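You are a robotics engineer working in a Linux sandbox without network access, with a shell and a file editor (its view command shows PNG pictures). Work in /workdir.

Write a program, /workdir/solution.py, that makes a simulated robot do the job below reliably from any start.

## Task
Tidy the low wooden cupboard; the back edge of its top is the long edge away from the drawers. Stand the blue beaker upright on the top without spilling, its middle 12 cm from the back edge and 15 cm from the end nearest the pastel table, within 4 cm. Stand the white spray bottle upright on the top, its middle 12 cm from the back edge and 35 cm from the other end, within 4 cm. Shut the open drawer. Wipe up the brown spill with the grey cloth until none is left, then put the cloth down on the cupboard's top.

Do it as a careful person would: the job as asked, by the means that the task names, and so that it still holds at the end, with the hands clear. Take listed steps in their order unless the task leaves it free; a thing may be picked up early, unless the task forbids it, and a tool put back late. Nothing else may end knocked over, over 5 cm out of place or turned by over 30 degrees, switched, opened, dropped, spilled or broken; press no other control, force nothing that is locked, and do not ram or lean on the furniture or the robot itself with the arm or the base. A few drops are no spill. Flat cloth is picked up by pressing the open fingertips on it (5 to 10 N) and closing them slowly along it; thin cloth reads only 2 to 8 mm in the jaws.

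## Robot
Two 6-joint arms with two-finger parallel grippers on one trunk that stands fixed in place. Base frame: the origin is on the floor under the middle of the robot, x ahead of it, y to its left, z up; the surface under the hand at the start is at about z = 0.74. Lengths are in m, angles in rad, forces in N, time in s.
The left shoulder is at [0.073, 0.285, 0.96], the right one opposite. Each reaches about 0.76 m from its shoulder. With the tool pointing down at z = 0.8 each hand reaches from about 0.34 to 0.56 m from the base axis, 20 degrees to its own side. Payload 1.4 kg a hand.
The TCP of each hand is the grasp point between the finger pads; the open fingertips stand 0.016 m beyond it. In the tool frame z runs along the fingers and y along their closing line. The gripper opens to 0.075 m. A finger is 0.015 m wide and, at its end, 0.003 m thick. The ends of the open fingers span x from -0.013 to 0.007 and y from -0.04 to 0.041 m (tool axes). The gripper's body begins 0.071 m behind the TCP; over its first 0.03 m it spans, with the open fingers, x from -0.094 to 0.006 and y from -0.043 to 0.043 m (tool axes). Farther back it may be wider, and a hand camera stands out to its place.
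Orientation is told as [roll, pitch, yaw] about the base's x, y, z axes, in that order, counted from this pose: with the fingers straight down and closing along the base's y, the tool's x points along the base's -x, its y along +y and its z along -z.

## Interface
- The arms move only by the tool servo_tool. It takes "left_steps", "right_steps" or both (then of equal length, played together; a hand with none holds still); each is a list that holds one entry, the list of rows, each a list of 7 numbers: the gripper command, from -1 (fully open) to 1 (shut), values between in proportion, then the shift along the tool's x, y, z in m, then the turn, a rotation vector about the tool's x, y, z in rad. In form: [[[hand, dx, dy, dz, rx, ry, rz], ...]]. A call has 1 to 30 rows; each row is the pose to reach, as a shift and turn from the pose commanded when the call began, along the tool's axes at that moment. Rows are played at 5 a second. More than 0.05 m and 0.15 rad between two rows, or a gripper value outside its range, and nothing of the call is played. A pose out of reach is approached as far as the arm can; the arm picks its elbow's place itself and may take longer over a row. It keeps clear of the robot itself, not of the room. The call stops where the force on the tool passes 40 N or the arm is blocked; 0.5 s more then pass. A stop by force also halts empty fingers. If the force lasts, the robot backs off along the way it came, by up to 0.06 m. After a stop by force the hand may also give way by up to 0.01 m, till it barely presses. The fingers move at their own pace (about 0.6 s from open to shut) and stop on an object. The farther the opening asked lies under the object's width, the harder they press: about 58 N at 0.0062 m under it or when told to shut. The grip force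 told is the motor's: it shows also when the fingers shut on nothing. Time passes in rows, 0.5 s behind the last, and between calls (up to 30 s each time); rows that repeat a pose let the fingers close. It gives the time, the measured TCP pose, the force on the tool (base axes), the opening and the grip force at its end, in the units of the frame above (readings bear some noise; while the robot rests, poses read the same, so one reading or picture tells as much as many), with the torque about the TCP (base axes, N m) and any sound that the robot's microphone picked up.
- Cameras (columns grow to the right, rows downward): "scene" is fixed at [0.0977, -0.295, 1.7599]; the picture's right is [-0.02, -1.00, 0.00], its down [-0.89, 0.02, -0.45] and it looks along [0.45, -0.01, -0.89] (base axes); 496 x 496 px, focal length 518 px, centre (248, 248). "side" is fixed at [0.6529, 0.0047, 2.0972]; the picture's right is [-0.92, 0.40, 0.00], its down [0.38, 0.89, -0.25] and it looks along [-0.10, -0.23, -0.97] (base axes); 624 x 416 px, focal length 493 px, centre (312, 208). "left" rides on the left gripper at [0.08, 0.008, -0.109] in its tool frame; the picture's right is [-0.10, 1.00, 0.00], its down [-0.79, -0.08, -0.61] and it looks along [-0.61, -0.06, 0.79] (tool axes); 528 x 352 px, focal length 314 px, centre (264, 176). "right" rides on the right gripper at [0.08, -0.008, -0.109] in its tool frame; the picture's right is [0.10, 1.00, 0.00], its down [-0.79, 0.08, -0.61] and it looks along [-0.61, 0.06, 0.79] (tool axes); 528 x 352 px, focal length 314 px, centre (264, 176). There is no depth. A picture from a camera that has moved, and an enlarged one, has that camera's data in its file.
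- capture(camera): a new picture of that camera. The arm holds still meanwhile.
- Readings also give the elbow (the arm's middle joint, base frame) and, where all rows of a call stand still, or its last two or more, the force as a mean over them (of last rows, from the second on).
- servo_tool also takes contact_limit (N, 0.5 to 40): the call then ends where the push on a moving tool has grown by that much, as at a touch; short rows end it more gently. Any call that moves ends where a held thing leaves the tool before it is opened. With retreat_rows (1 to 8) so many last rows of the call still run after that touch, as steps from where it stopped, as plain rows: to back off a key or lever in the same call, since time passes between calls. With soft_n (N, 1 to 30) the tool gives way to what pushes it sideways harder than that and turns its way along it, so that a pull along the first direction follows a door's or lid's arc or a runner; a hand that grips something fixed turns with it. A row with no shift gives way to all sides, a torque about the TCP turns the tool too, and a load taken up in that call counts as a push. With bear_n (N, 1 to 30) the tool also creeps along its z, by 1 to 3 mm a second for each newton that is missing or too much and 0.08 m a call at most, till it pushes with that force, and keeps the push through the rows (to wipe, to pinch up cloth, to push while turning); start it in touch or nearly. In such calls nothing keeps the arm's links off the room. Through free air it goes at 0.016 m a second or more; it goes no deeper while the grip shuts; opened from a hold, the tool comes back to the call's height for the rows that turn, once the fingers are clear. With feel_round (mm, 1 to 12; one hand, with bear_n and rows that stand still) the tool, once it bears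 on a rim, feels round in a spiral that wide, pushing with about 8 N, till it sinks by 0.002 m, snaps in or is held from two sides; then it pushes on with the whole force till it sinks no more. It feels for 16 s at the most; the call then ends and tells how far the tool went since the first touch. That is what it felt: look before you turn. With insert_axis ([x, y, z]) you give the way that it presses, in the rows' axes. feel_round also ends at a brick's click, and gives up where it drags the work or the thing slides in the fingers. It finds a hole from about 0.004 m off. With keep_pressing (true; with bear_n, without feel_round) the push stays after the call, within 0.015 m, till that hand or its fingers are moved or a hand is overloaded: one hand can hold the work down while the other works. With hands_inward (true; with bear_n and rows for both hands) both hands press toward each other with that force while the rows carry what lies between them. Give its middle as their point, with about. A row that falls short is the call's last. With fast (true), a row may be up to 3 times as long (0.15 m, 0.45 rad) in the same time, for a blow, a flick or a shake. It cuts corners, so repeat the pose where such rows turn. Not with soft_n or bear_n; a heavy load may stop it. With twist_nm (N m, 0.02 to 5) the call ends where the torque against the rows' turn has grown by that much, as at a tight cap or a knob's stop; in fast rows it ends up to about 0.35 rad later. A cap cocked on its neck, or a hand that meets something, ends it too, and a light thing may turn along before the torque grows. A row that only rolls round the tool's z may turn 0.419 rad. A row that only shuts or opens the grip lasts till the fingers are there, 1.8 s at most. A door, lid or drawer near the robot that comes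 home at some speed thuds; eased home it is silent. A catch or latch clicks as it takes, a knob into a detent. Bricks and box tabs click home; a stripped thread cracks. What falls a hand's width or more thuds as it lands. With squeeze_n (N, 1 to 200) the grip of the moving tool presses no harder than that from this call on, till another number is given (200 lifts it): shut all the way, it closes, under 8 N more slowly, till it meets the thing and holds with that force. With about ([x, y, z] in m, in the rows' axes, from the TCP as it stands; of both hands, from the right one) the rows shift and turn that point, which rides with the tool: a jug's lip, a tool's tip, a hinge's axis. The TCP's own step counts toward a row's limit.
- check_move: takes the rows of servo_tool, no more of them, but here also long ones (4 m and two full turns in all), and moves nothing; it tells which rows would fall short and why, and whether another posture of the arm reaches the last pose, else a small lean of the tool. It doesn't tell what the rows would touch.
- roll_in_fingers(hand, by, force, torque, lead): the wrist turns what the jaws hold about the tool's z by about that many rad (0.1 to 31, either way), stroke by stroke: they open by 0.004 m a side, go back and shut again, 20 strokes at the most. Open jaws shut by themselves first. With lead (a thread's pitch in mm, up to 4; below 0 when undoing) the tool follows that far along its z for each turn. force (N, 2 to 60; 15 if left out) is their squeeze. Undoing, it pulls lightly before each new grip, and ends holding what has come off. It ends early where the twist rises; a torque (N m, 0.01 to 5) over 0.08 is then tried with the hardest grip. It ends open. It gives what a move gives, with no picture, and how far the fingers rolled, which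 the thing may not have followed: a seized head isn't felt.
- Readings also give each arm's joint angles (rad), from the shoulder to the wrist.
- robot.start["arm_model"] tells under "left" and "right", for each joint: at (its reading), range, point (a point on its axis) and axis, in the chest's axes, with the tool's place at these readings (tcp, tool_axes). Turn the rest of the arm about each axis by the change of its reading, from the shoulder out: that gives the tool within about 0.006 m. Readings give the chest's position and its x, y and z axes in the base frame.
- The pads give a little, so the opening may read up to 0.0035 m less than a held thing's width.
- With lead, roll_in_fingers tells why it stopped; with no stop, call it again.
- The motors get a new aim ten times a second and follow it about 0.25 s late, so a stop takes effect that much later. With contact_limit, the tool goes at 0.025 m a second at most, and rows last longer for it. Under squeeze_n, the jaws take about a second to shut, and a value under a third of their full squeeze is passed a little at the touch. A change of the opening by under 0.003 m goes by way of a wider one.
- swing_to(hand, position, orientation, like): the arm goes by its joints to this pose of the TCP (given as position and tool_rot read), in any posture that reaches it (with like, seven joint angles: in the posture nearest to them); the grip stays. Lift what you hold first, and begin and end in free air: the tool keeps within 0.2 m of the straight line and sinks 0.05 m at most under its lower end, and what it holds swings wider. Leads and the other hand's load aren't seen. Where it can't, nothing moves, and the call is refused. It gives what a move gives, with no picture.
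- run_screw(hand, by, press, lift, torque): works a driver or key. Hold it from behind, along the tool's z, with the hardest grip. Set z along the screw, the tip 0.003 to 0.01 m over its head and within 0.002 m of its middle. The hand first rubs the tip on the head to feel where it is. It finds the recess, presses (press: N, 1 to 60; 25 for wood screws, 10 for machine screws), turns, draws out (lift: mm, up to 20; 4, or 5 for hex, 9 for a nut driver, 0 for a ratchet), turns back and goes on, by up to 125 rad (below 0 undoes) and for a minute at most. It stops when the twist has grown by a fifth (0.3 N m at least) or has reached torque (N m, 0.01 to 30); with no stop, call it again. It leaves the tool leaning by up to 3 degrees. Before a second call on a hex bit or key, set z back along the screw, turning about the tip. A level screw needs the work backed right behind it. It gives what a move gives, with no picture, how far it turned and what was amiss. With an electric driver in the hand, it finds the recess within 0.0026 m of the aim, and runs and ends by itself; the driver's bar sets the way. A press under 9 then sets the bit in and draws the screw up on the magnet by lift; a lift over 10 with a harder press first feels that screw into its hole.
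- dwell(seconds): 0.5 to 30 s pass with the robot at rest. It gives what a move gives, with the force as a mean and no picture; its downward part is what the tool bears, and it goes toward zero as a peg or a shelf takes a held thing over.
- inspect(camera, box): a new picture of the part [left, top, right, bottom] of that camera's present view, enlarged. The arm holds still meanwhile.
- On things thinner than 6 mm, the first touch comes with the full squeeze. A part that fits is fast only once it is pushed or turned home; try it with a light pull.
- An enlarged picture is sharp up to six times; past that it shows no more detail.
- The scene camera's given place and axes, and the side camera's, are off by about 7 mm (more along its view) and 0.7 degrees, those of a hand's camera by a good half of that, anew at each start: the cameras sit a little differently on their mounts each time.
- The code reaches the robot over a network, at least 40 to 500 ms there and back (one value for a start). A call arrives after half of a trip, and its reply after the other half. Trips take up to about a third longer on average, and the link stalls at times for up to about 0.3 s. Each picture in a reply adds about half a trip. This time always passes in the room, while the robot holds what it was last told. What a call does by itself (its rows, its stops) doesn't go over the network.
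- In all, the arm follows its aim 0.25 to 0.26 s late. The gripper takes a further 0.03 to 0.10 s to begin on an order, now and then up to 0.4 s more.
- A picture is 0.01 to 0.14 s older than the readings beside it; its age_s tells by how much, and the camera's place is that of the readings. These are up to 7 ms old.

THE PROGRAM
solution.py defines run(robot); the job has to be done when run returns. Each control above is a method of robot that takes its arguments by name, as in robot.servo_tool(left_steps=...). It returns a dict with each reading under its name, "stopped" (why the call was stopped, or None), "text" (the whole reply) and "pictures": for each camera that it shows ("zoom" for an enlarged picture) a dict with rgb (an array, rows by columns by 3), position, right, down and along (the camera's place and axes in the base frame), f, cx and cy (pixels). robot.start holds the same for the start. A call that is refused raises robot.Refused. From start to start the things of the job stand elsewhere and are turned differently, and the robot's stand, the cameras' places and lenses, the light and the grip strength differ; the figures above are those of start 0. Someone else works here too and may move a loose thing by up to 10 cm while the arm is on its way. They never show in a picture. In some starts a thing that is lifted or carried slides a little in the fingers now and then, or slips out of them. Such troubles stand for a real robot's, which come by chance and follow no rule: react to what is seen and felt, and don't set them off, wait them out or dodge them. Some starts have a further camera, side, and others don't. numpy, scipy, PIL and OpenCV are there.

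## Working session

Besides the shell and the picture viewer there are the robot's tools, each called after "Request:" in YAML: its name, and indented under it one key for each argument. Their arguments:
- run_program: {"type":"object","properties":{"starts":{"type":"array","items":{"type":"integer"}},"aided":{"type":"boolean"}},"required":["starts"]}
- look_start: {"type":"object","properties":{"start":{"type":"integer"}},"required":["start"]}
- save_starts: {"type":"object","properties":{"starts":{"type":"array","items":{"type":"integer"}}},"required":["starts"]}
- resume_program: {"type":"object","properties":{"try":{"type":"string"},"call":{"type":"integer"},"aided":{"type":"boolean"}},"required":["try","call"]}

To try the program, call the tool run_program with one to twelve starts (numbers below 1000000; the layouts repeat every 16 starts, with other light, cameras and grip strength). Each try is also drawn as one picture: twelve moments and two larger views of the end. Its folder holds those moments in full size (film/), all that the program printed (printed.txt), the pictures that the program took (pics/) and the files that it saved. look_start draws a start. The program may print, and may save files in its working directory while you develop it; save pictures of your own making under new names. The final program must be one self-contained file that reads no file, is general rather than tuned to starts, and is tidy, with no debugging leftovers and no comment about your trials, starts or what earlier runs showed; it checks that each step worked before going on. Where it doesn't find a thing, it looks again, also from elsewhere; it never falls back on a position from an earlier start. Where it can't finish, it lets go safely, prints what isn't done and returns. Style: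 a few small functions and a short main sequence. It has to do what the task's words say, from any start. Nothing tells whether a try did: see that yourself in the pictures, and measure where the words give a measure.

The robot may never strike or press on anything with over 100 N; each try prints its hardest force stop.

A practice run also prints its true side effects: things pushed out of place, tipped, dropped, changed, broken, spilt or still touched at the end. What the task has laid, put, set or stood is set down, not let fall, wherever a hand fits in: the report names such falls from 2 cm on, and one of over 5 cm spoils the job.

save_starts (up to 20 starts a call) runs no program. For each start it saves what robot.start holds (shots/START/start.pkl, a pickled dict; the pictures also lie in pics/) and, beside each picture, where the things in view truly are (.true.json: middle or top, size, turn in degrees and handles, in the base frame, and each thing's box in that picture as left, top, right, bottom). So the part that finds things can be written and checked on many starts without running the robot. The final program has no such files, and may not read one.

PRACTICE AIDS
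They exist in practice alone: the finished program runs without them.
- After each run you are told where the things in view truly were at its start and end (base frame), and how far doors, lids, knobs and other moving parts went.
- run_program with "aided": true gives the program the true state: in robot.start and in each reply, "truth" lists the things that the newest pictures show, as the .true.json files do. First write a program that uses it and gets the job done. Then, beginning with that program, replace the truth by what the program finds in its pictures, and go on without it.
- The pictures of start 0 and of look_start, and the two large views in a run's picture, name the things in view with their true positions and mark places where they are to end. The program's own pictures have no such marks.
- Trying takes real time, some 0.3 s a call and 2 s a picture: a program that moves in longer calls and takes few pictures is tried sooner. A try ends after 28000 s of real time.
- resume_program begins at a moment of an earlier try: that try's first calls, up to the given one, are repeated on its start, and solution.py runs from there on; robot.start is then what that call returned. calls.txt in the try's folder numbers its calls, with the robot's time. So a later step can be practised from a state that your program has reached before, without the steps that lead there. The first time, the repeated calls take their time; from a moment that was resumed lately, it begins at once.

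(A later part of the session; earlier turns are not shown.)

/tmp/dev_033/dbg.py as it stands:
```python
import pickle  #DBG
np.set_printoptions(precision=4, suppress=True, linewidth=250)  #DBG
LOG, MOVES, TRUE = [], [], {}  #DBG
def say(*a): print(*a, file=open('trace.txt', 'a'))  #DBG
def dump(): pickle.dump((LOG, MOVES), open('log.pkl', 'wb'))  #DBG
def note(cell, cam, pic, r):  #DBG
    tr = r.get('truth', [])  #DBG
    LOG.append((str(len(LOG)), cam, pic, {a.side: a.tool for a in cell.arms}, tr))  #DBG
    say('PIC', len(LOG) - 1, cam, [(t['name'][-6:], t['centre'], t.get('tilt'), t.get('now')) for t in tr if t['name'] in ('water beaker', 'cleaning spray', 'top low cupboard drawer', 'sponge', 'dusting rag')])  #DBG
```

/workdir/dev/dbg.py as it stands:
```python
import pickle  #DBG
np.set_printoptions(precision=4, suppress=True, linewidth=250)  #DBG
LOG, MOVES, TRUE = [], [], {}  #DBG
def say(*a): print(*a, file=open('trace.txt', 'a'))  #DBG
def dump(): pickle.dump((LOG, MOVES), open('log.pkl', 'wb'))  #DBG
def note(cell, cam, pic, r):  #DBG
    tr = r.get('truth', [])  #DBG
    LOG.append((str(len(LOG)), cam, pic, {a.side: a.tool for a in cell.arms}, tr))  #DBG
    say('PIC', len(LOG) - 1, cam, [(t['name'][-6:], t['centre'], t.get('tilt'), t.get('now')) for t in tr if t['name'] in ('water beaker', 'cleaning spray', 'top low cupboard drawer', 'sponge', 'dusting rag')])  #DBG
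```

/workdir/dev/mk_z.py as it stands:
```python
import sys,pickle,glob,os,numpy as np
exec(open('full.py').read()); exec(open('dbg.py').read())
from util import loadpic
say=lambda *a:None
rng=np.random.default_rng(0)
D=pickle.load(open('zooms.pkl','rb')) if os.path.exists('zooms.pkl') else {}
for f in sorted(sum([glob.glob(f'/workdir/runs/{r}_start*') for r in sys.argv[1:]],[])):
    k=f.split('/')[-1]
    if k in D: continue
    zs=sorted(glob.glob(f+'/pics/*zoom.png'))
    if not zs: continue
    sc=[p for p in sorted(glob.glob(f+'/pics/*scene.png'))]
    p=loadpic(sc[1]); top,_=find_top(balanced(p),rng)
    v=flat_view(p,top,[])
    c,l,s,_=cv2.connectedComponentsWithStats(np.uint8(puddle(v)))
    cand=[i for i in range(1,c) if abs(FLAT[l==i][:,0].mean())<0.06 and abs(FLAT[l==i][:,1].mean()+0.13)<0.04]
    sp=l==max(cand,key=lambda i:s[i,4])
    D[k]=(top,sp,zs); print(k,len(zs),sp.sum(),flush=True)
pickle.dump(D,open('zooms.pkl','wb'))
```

Request:
run_program:
  starts: [512,513,514,515,516,517,518,519,520,521,522,523]

```text
start 512: the program ran to its end; ended at 281 s after 137 calls; force stops 0; side effects: none; picture: runs/060_start512/film.png
truly, at the start (base frame, m): water beaker middle [0.464, -0.585, 0.805], turned 99.0 degrees; low cupboard top top [0.506, -0.364, 0.74], turned -135.0 degrees; cleaning spray middle [0.787, -0.206, 0.875], turned 121.0 degrees; top low cupboard drawer middle [0.371, -0.23, 0.355], slid to 0.1 (shut 0.0, open 0.365); dusting rag middle [0.637, -0.102, 0.743]; sponge middle [0.385, -0.421, 0.756]; lid middle [-0.065, -0.772, 0.877], turned -135.0 degrees; spare rice jar middle [-0.065, -0.772, 0.807], turned -135.0 degrees; left low cupboard door middle [0.496, -0.039, 0.61], turned to 0.0 degrees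 (shut 0.0, open 108.0); right low cupboard door middle [0.181, -0.355, 0.61], turned to 0.0 degrees (shut 0.0, open 108.0)
truly, at the end (base frame, m): water beaker middle [0.364, -0.647, 0.805], turned 82.0 degrees; low cupboard top top [0.506, -0.364, 0.74], turned -135.0 degrees; cleaning spray middle [0.644, -0.355, 0.875], turned 175.0 degrees; top low cupboard drawer middle [0.442, -0.3, 0.355], slid to -0.0 (shut 0.0, open 0.365); dusting rag middle [0.59, -0.087, 0.756]
truly, parts that move: top low cupboard drawer slides from 0 (shut) to 365 (open) mm: 100 at the start, -0 to 100 on the way, -0 at the end; left low cupboard door turns from 0 (shut) to 108 (open) degrees: 0 at the start, 0 to 0 on the way, 0 at the end; right low cupboard door turns from 0 (shut) to 108 (open) degrees: 0 at the start, 0 to 0 on the way, 0 at the end; cleaning spray trigger turns from 0 (shut) to 20 (open) degrees: -0 at the start, -0 to -0 on the way, -0 at the end
Done: stand the beaker at its place
Done: stand the bottle at its place
Done: shut the drawer
Done: wipe up the spill and put the cloth down

start 513: the program ran to its end; ended at 260 s after 133 calls; force stops 0; side effects: none; picture: runs/060_start513/film.png
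truly, at the start (base frame, m): water beaker middle [0.697, 0.473, 0.805], turned 16.0 degrees; low cupboard top top [0.506, 0.435, 0.74], turned -45.0 degrees; cleaning spray middle [0.355, 0.828, 0.875], turned -115.0 degrees; top low cupboard drawer middle [0.371, 0.301, 0.355], slid to 0.1 (shut 0.0, open 0.365); dusting rag middle [0.243, 0.566, 0.743]; sponge middle [0.595, 0.241, 0.756]; left low cupboard door middle [0.181, 0.425, 0.61], turned to 0.0 degrees (shut 0.0, open 108.0); right low cupboard door middle [0.496, 0.11, 0.61], turned to 0.0 degrees (shut 0.0, open 108.0)
truly, at the end (base frame, m): water beaker middle [0.796, 0.303, 0.805], turned 27.0 degrees; low cupboard top top [0.506, 0.435, 0.74], turned -45.0 degrees; cleaning spray middle [0.501, 0.59, 0.875], turned -129.0 degrees; top low cupboard drawer middle [0.442, 0.371, 0.355], slid to -0.0 (shut 0.0, open 0.365); dusting rag middle [0.259, 0.535, 0.756]
truly, parts that move: top low cupboard drawer slides from 0 (shut) to 365 (open) mm: 100 at the start, -0 to 100 on the way, -0 at the end; left low cupboard door turns from 0 (shut) to 108 (open) degrees: 0 at the start, 0 to 0 on the way, 0 at the end; right low cupboard door turns from 0 (shut) to 108 (open) degrees: 0 at the start, 0 to 0 on the way, 0 at the end; cleaning spray trigger turns from 0 (shut) to 20 (open) degrees: -0 at the start, -0 to -0 on the way, -0 at the end
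Done: stand the beaker at its place
Done: stand the bottle at its place
Done: shut the drawer
Done: wipe up the spill and put the cloth down

start 514: the program ran to its end; ended at 330 s after 130 calls; force stops 0; side effects: none; picture: runs/060_start514/film.png
truly, at the start (base frame, m): water beaker middle [0.509, -0.489, 0.805], turned -16.0 degrees; low cupboard top top [0.576, -0.293, 0.74], turned -135.0 degrees; cleaning spray middle [0.794, -0.265, 0.875], turned -9.0 degrees; top low cupboard drawer middle [0.442, -0.159, 0.355], slid to 0.1 (shut 0.0, open 0.365); dusting rag middle [0.708, -0.031, 0.743]; lid middle [0.006, -0.701, 0.877], turned -135.0 degrees; sponge middle [0.342, -0.465, 0.756]; spare rice jar middle [0.006, -0.701, 0.807], turned -135.0 degrees; lid middle [-0.049, -0.813, 0.852], turned -135.0 degrees; rice bath jar middle [-0.049, -0.813, 0.794], turned -135.0 degrees; white dish middle [-0.156, -0.693, 0.747], turned -135.0 degrees
truly, at the end (base frame, m): water beaker middle [0.433, -0.569, 0.805], turned -19.0 degrees; low cupboard top top [0.576, -0.293, 0.74], turned -135.0 degrees; cleaning spray middle [0.72, -0.292, 0.875], turned -1.0 degrees; top low cupboard drawer middle [0.513, -0.23, 0.355], slid to -0.0 (shut 0.0, open 0.365); dusting rag middle [0.64, -0.09, 0.755]
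truly, parts that move: top low cupboard drawer slides from 0 (shut) to 365 (open) mm: 100 at the start, -0 to 100 on the way, -0 at the end; cleaning spray trigger turns from 0 (shut) to 20 (open) degrees: -0 at the start, -0 to -0 on the way, -0 at the end; right low cupboard door turns from 0 (shut) to 108 (open) degrees: 0 at the start, 0 to 0 on the way, 0 at the end; left low cupboard door turns from 0 (shut) to 108 (open) degrees: 0 at the start, 0 to 0 on the way, 0 at the end; bottom low cupboard drawer slides from 0 (shut) to 365 (open) mm: 0 at the start, 0 to 0 on the way, 0 at the end
Done: stand the beaker at its place
Done: stand the bottle at its place
Done: shut the drawer
Done: wipe up the spill and put the cloth down

start 515: the program ran to its end; ended at 317 s after 137 calls; force stops 0; side effects: none; picture: runs/060_start515/film.png
truly, at the start (base frame, m): water beaker middle [0.549, -0.459, 0.805], turned -172.0 degrees; low cupboard top top [0.576, -0.293, 0.74], turned -135.0 degrees; cleaning spray middle [0.816, -0.276, 0.875], turned 155.0 degrees; top low cupboard drawer middle [0.442, -0.159, 0.355], slid to 0.1 (shut 0.0, open 0.365); dusting rag middle [0.708, -0.031, 0.743]; lid middle [0.006, -0.701, 0.877], turned -135.0 degrees; sponge middle [0.337, -0.47, 0.756]; spare rice jar middle [0.006, -0.701, 0.807], turned -135.0 degrees; grimy pastel middle [-0.134, -0.672, 0.751], turned -49.0 degrees; grimy pastel middle [-0.156, -0.693, 0.751], turned -44.0 degrees; white dish middle [-0.156, -0.693, 0.747], turned -135.0 degrees
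truly, at the end (base frame, m): water beaker middle [0.436, -0.579, 0.805], turned 171.0 degrees; low cupboard top top [0.576, -0.293, 0.74], turned -135.0 degrees; cleaning spray middle [0.718, -0.296, 0.875], turned 157.0 degrees; top low cupboard drawer middle [0.513, -0.23, 0.355], slid to -0.0 (shut 0.0, open 0.365); dusting rag middle [0.644, -0.1, 0.755]
truly, parts that move: top low cupboard drawer slides from 0 (shut) to 365 (open) mm: 100 at the start, -0 to 100 on the way, -0 at the end; cleaning spray trigger turns from 0 (shut) to 20 (open) degrees: -0 at the start, -0 to -0 on the way, -0 at the end; right low cupboard door turns from 0 (shut) to 108 (open) degrees: 0 at the start, 0 to 0 on the way, 0 at the end; left low cupboard door turns from 0 (shut) to 108 (open) degrees: 0 at the start, 0 to 0 on the way, 0 at the end
Done: stand the beaker at its place
Done: stand the bottle at its place
Done: shut the drawer
Done: wipe up the spill and put the cloth down

start 516: the program ran to its end; ended at 280 s after 124 calls; force stops 0; side effects: none; picture: runs/060_start516/film.png
truly, at the start (base frame, m): water beaker middle [0.174, -0.652, 0.805], turned 43.0 degrees; low cupboard top top [0.3, -0.515, 0.74], turned -180.0 degrees; cleaning spray middle [0.544, -0.632, 0.875], turned -139.0 degrees; top low cupboard drawer middle [0.3, -0.325, 0.355], slid to 0.1 (shut 0.0, open 0.365); dusting rag middle [0.578, -0.422, 0.743]; sponge middle [0.017, -0.47, 0.756]
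truly, at the end (base frame, m): water beaker middle [0.016, -0.613, 0.805], turned 19.0 degrees; low cupboard top top [0.3, -0.515, 0.74], turned -180.0 degrees; cleaning spray middle [0.406, -0.608, 0.875], turned -150.0 degrees; top low cupboard drawer middle [0.3, -0.425, 0.355], slid to -0.0 (shut 0.0, open 0.365); dusting rag middle [0.565, -0.43, 0.752]
truly, parts that move: top low cupboard drawer slides from 0 (shut) to 365 (open) mm: 100 at the start, -0 to 100 on the way, -0 at the end; cleaning spray trigger turns from 0 (shut) to 20 (open) degrees: -0 at the start, -0 to -0 on the way, -0 at the end; right low cupboard door turns from 0 (shut) to 108 (open) degrees: 0 at the start, 0 to 0 on the way, 0 at the end; left low cupboard door turns from 0 (shut) to 108 (open) degrees: 0 at the start, 0 to 0 on the way, 0 at the end
Done: stand the beaker at its place
Done: stand the bottle at its place
Done: shut the drawer
Done: wipe up the spill and put the cloth down

start 517: the program ran to its end; ended at 303 s after 159 calls; force stops 0; side effects: none; picture: runs/060_start517/film.png
truly, at the start (base frame, m): water beaker middle [0.194, -0.591, 0.805], turned -82.0 degrees; low cupboard top top [0.3, -0.515, 0.74], turned 180.0 degrees; cleaning spray middle [0.514, -0.697, 0.875], turned 162.0 degrees; top low cupboard drawer middle [0.3, -0.325, 0.355], slid to 0.1 (shut 0.0, open 0.365); dusting rag middle [0.578, -0.423, 0.743]; sponge middle [0.005, -0.47, 0.756]; cleaning spray trigger middle [0.549, -0.708, 0.965], turned to -0.0 degrees (shut 0.0, open 20.0)
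truly, at the end (base frame, m): water beaker middle [0.007, -0.613, 0.805], turned -107.0 degrees; low cupboard top top [0.3, -0.515, 0.74], turned 180.0 degrees; cleaning spray middle [0.399, -0.622, 0.875], turned -175.0 degrees; top low cupboard drawer middle [0.3, -0.425, 0.355], slid to -0.0 (shut 0.0, open 0.365); dusting rag middle [0.567, -0.426, 0.752]; sponge middle [0.005, -0.47, 0.756]; lid middle [-0.392, -0.4, 0.877], turned 180.0 degrees
truly, parts that move: top low cupboard drawer slides from 0 (shut) to 365 (open) mm: 100 at the start, -0 to 100 on the way, -0 at the end; cleaning spray trigger turns from 0 (shut) to 20 (open) degrees: -0 at the start, -0 to -0 on the way, -0 at the end; right low cupboard door turns from 0 (shut) to 108 (open) degrees: 0 at the start, 0 to 0 on the way, 0 at the end; left low cupboard door turns from 0 (shut) to 108 (open) degrees: 0 at the start, 0 to 0 on the way, 0 at the end; bottom low cupboard drawer slides from 0 (shut) to 365 (open) mm: 0 at the start, 0 to 0 on the way, 0 at the end
Trouble: the beaker is not in the fingers
Done: stand the beaker at its place
Done: stand the bottle at its place
Done: shut the drawer
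Done: wipe up the spill and put the cloth down

start 518: the program ran to its end; ended at 273 s after 138 calls; force stops 0; side effects: none; picture: runs/060_start518/film.png
truly, at the start (base frame, m): water beaker middle [0.251, -0.696, 0.805], turned -136.0 degrees; low cupboard top top [0.3, -0.515, 0.74], turned 180.0 degrees; cleaning spray middle [0.589, -0.638, 0.875], turned 19.0 degrees; top low cupboard drawer middle [0.3, -0.325, 0.355], slid to 0.1 (shut 0.0, open 0.365); dusting rag middle [0.578, -0.423, 0.743]; sponge middle [0.185, -0.47, 0.756]
truly, at the end (base frame, m): water beaker middle [0.009, -0.604, 0.805], turned -168.0 degrees; low cupboard top top [0.3, -0.515, 0.74], turned 180.0 degrees; cleaning spray middle [0.392, -0.614, 0.875], turned -50.0 degrees; top low cupboard drawer middle [0.3, -0.425, 0.355], slid to -0.0 (shut 0.0, open 0.365); dusting rag middle [0.582, -0.41, 0.752]; cleaning spray trigger middle [0.369, -0.586, 0.965], turned to -0.0 degrees (shut 0.0, open 20.0); sponge middle [0.18, -0.468, 0.756]
truly, parts that move: top low cupboard drawer slides from 0 (shut) to 365 (open) mm: 100 at the start, -0 to 100 on the way, -0 at the end; cleaning spray trigger turns from 0 (shut) to 20 (open) degrees: -0 at the start, -0 to -0 on the way, -0 at the end; right low cupboard door turns from 0 (shut) to 108 (open) degrees: 0 at the start, 0 to 0 on the way, 0 at the end; left low cupboard door turns from 0 (shut) to 108 (open) degrees: 0 at the start, 0 to 0 on the way, 0 at the end; bottom low cupboard drawer slides from 0 (shut) to 365 (open) mm: 0 at the start, 0 to 0 on the way, 0 at the end
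Done: stand the beaker at its place
Done: stand the bottle at its place
Done: shut the drawer
Done: wipe up the spill and put the cloth down

start 519: the program ran to its end; ended at 283 s after 144 calls; force stops 0; side effects: none; picture: runs/060_start519/film.png
truly, at the start (base frame, m): water beaker middle [0.764, 0.42, 0.805], turned -134.0 degrees; low cupboard top top [0.506, 0.435, 0.74], turned -45.0 degrees; cleaning spray middle [0.387, 0.731, 0.875], turned 9.0 degrees; top low cupboard drawer middle [0.371, 0.301, 0.355], slid to 0.1 (shut 0.0, open 0.365); dusting rag middle [0.243, 0.566, 0.743]; left low cupboard door middle [0.181, 0.425, 0.61], turned to 0.0 degrees (shut 0.0, open 108.0); sponge middle [0.592, 0.238, 0.756]
truly, at the end (base frame, m): water beaker middle [0.785, 0.297, 0.805], turned -156.0 degrees; low cupboard top top [0.506, 0.435, 0.74], turned -45.0 degrees; cleaning spray middle [0.511, 0.571, 0.875], turned 35.0 degrees; top low cupboard drawer middle [0.442, 0.371, 0.355], slid to -0.0 (shut 0.0, open 0.365); dusting rag middle [0.287, 0.575, 0.755]
truly, parts that move: top low cupboard drawer slides from 0 (shut) to 365 (open) mm: 100 at the start, -0 to 100 on the way, -0 at the end; left low cupboard door turns from 0 (shut) to 108 (open) degrees: 0 at the start, 0 to 0 on the way, 0 at the end; right low cupboard door turns from 0 (shut) to 108 (open) degrees: 0 at the start, 0 to 0 on the way, 0 at the end; cleaning spray trigger turns from 0 (shut) to 20 (open) degrees: -0 at the start, -0 to -0 on the way, -0 at the end
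Done: stand the beaker at its place
Done: stand the bottle at its place
Done: shut the drawer
Done: wipe up the spill and put the cloth down

start 520: the program ran to its end; ended at 276 s after 136 calls; force stops 0; side effects: none; picture: runs/060_start520/film.png
truly, at the start (base frame, m): water beaker middle [0.575, -0.541, 0.805], turned 29.0 degrees; low cupboard top top [0.576, -0.364, 0.74], turned -135.0 degrees; cleaning spray middle [0.824, -0.208, 0.875], turned -145.0 degrees; top low cupboard drawer middle [0.442, -0.23, 0.355], slid to 0.1 (shut 0.0, open 0.365); dusting rag middle [0.708, -0.102, 0.743]; sponge middle [0.437, -0.508, 0.756]; right low cupboard door middle [0.251, -0.355, 0.61], turned to 0.0 degrees (shut 0.0, open 108.0)
truly, at the end (base frame, m): water beaker middle [0.453, -0.638, 0.805], turned 9.0 degrees; low cupboard top top [0.576, -0.364, 0.74], turned -135.0 degrees; cleaning spray middle [0.721, -0.359, 0.875], turned -167.0 degrees; top low cupboard drawer middle [0.513, -0.3, 0.355], slid to 0.0002 (shut 0.0, open 0.365); dusting rag middle [0.65, -0.174, 0.756]
truly, parts that move: top low cupboard drawer slides from 0 (shut) to 365 (open) mm: 100 at the start, 0.2 to 100 on the way, 0.2 at the end; right low cupboard door turns from 0 (shut) to 108 (open) degrees: 0 at the start, 0 to 0 on the way, 0 at the end; cleaning spray trigger turns from 0 (shut) to 20 (open) degrees: -0 at the start, -0 to -0 on the way, -0 at the end; left low cupboard door turns from 0 (shut) to 108 (open) degrees: 0 at the start, 0 to 0 on the way, 0 at the end
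Done: stand the beaker at its place
Done: stand the bottle at its place
Done: shut the drawer
Done: wipe up the spill and put the cloth down

start 521: the program ran to its end; ended at 266 s after 140 calls; force stops 0; side effects: none; picture: runs/060_start521/film.png
truly, at the start (base frame, m): water beaker middle [0.699, 0.416, 0.805], turned -33.0 degrees; low cupboard top top [0.506, 0.435, 0.74], turned -45.0 degrees; cleaning spray middle [0.312, 0.791, 0.875], turned -60.0 degrees; top low cupboard drawer middle [0.371, 0.301, 0.355], slid to 0.1 (shut 0.0, open 0.365); dusting rag middle [0.243, 0.566, 0.743]; sponge middle [0.583, 0.294, 0.756]; left low cupboard door middle [0.181, 0.425, 0.61], turned to 0.0 degrees (shut 0.0, open 108.0)
truly, at the end (base frame, m): water beaker middle [0.801, 0.283, 0.805], turned -63.0 degrees; low cupboard top top [0.506, 0.435, 0.74], turned -45.0 degrees; cleaning spray middle [0.507, 0.568, 0.875], turned -113.0 degrees; top low cupboard drawer middle [0.442, 0.371, 0.355], slid to -0.0 (shut 0.0, open 0.365); dusting rag middle [0.286, 0.563, 0.755]
truly, parts that move: top low cupboard drawer slides from 0 (shut) to 365 (open) mm: 100 at the start, -0 to 100 on the way, -0 at the end; left low cupboard door turns from 0 (shut) to 108 (open) degrees: 0 at the start, 0 to 0 on the way, 0 at the end; right low cupboard door turns from 0 (shut) to 108 (open) degrees: 0 at the start, 0 to 0 on the way, 0 at the end
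Done: stand the beaker at its place
Done: stand the bottle at its place
Done: shut the drawer
Done: wipe up the spill and put the cloth down

start 522: the program ran to its end; ended at 292 s after 141 calls; force stops 0; side effects: none; picture: runs/060_start522/film.png
truly, at the start (base frame, m): water beaker middle [0.632, -0.565, 0.805], turned -62.0 degrees; low cupboard top top [0.506, -0.435, 0.74], turned -135.0 degrees; cleaning spray middle [0.772, -0.385, 0.875], turned 63.0 degrees; top low cupboard drawer middle [0.371, -0.3, 0.355], slid to 0.1 (shut 0.0, open 0.365); dusting rag middle [0.637, -0.172, 0.743]; sponge middle [0.366, -0.51, 0.756]; right low cupboard door middle [0.181, -0.425, 0.61], turned to 0.0 degrees (shut 0.0, open 108.0); lid middle [-0.065, -0.843, 0.877], turned -135.0 degrees; spare rice jar middle [-0.065, -0.843, 0.807], turned -135.0 degrees; left low cupboard door middle [0.496, -0.11, 0.61], turned to 0.0 degrees (shut 0.0, open 108.0)
truly, at the end (base frame, m): water beaker middle [0.381, -0.717, 0.805], turned -92.0 degrees; low cupboard top top [0.506, -0.435, 0.74], turned -135.0 degrees; cleaning spray middle [0.64, -0.444, 0.875], turned -18.0 degrees; top low cupboard drawer middle [0.442, -0.371, 0.355], slid to -0.0 (shut 0.0, open 0.365); dusting rag middle [0.587, -0.235, 0.755]
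truly, parts that move: top low cupboard drawer slides from 0 (shut) to 365 (open) mm: 100 at the start, -0 to 100 on the way, -0 at the end; right low cupboard door turns from 0 (shut) to 108 (open) degrees: 0 at the start, 0 to 0 on the way, 0 at the end; left low cupboard door turns from 0 (shut) to 108 (open) degrees: 0 at the start, 0 to 0 on the way, 0 at the end; cleaning spray trigger turns from 0 (shut) to 20 (open) degrees: -0 at the start, -0 to -0 on the way, -0 at the end
Done: stand the beaker at its place
Done: stand the bottle at its place
Done: shut the drawer
Done: wipe up the spill and put the cloth down

start 523: the program ran to its end; ended at 316 s after 136 calls; force stops 0; side effects: none; picture: runs/060_start523/film.png
truly, at the start (base frame, m): water beaker middle [0.419, -0.567, 0.805], turned 52.0 degrees; low cupboard top top [0.506, -0.435, 0.74], turned -135.0 degrees; cleaning spray middle [0.772, -0.265, 0.875], turned -132.0 degrees; top low cupboard drawer middle [0.371, -0.3, 0.355], slid to 0.1 (shut 0.0, open 0.365); dusting rag middle [0.637, -0.172, 0.743]; sponge middle [0.273, -0.604, 0.756]; lid middle [-0.065, -0.843, 0.877], turned -135.0 degrees; right low cupboard door middle [0.181, -0.425, 0.61], turned to 0.0 degrees (shut 0.0, open 108.0); spare rice jar middle [-0.065, -0.843, 0.807], turned -135.0 degrees
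truly, at the end (base frame, m): water beaker middle [0.369, -0.717, 0.805], turned 33.0 degrees; low cupboard top top [0.506, -0.435, 0.74], turned -135.0 degrees; cleaning spray middle [0.643, -0.419, 0.875], turned 177.0 degrees; top low cupboard drawer middle [0.441, -0.37, 0.355], slid to 0.001 (shut 0.0, open 0.365); dusting rag middle [0.607, -0.208, 0.755]; lid middle [-0.065, -0.843, 0.877], turned -135.0 degrees
truly, parts that move: top low cupboard drawer slides from 0 (shut) to 365 (open) mm: 100 at the start, 1 to 100 on the way, 1 at the end; right low cupboard door turns from 0 (shut) to 108 (open) degrees: 0 at the start, 0 to 0 on the way, 0 at the end; cleaning spray trigger turns from 0 (shut) to 20 (open) degrees: -0 at the start, -0 to -0 on the way, -0 at the end; left low cupboard door turns from 0 (shut) to 108 (open) degrees: 0 at the start, 0 to 0 on the way, 0 at the end
Done: stand the beaker at its place
Done: stand the bottle at its place
Done: shut the drawer
Done: wipe up the spill and put the cloth down
```

```bash
cd /workdir/dev; export OMP_NUM_THREADS=1; cat > t_err.py <<'E'
import sys,numpy as np
for l in sys.stdin:
    s,tx,ty,a,bx,by,sx,sy=map(float,l.split()); a=np.radians(a); R=np.array([[np.cos(a),-np.sin(a)],[np.sin(a),np.cos(a)]])
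    g=lambda x:np.array([tx,ty])+R@[x,0.107]
    print(int(s),'beaker %.1f cm  bottle %.1f cm'%(100*np.linalg.norm(g(0.3)-[bx,by]),100*np.linalg.norm(g(-0.1)-[sx,sy])))
E
python t_err.py <<'E'
512 .506 -.364 -135 .364 -.647 .644 -.355
513 .506 .435 -45 .796 .303 .501 .59
514 .576 -.293 -135 .433 -.569 .72 -.292
515 .576 -.293 -135 .436 -.579 .718 -.296
516 .3 -.515 180 .016 -.613 .406 -.608
517 .3 -.515 180 .007 -.613 .399 -.622
518 .3 -.515 180 .009 -.604 .392 -.614
519 .506 .435 -45 .785 .297 .511 .571
520 .576 -.364 -135 .453 -.638 .721 -.359
521 .506 .435 -45 .801 .283 .507 .568
522 .506 -.435 -135 .381 -.717 .64 -.444
523 .506 -.435 -135 .369 -.717 .643 -.419
E
sed -i 's/p=loadpic(sc\[1\])/p=loadpic([q for q in sc if q<zs[0]][-5])/' mk_z.py; python mk_z.py 060; python t_z2.py 060; ls ../runs/060_start517/pics | grep png | tr '\n' ' '; head -50 ../runs/060_start517/calls.txt | tr '\n' ';'
```

```text
512 beaker 0.7 cm  bottle 1.6 cm
513 beaker 0.5 cm  bottle 1.3 cm
514 beaker 1.3 cm  bottle 0.6 cm
515 beaker 0.4 cm  bottle 0.5 cm
516 beaker 1.8 cm  bottle 1.5 cm
517 beaker 1.1 cm  bottle 0.1 cm
518 beaker 2.0 cm  bottle 1.1 cm
519 beaker 0.9 cm  bottle 1.0 cm
520 beaker 1.9 cm  bottle 1.0 cm
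521 beaker 1.7 cm  bottle 1.4 cm
522 beaker 1.3 cm  bottle 1.3 cm
523 beaker 0.6 cm  bottle 2.3 cm
060_start512 1 2154
060_start513 1 2236
060_start514 1 2268
060_start515 1 2061
060_start516 1 2168
060_start517 1 2065
060_start518 1 2157
060_start519 1 2117
060_start520 1 2083
060_start521 1 2257
060_start522 1 2212
060_start523 1 2158
000_left.png 000_right.png 000_scene.png 000_side.png 005_scene.png 006_scene.png 007_scene.png 008_scene.png 011_scene.png 012_right.png 018_scene.png 019_right.png 029_scene.png 031_scene.png 032_scene.png 035_scene.png 036_right.png 041_scene.png 042_right.png 056_scene.png 057_scene.png 058_scene.png 061_scene.png 062_right.png 068_scene.png 069_right.png 084_scene.png 085_scene.png 086_scene.png 121_scene.png 122_scene.png 123_scene.png 124_scene.png 125_scene.png 127_scene.png 182_zoom.png 183_scene.png 184_scene.png 185_scene.png 1 9.0 s servo_tool;2 14.2 s servo_tool;3 14.2 s capture;4 20.3 s capture;5 20.7 s capture;6 21.6 s capture;7 31.9 s servo_tool;8 31.9 s capture;9 32.9 s capture;10 36.8 s servo_tool;11 38.1 s servo_tool;12 38.9 s servo_tool;13 39.7 s servo_tool;14 39.8 s capture;15 40.7 s capture;16 44.4 s servo_tool;17 46.2 s servo_tool;18 47.4 s servo_tool;19 50.0 s servo_tool;20 50.8 s servo_tool;21 52.0 s servo_tool;22 54.6 s servo_tool;23 54.6 s capture;24 58.3 s servo_tool;25 58.4 s capture;26 59.3 s capture;27 69.0 s servo_tool;28 69.1 s capture;29 69.8 s capture;30 73.0 s servo_tool;31 74.4 s servo_tool;32 75.2 s servo_tool;33 75.3 s capture;34 76.2 s capture;35 79.8 s servo_tool;36 80.6 s servo_tool;37 82.4 s servo_tool;38 83.4 s servo_tool;39 84.6 s servo_tool;40 91.2 s servo_tool;41 92.1 s servo_tool;42 93.5 s servo_tool;43 95.3 s servo_tool;44 97.9 s servo_tool;45 98.0 s capture;46 98.8 s capture;47 101.8 s capture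;48 112.9 s servo_tool;49 113.0 s capture;50 115.5 s capture;
```

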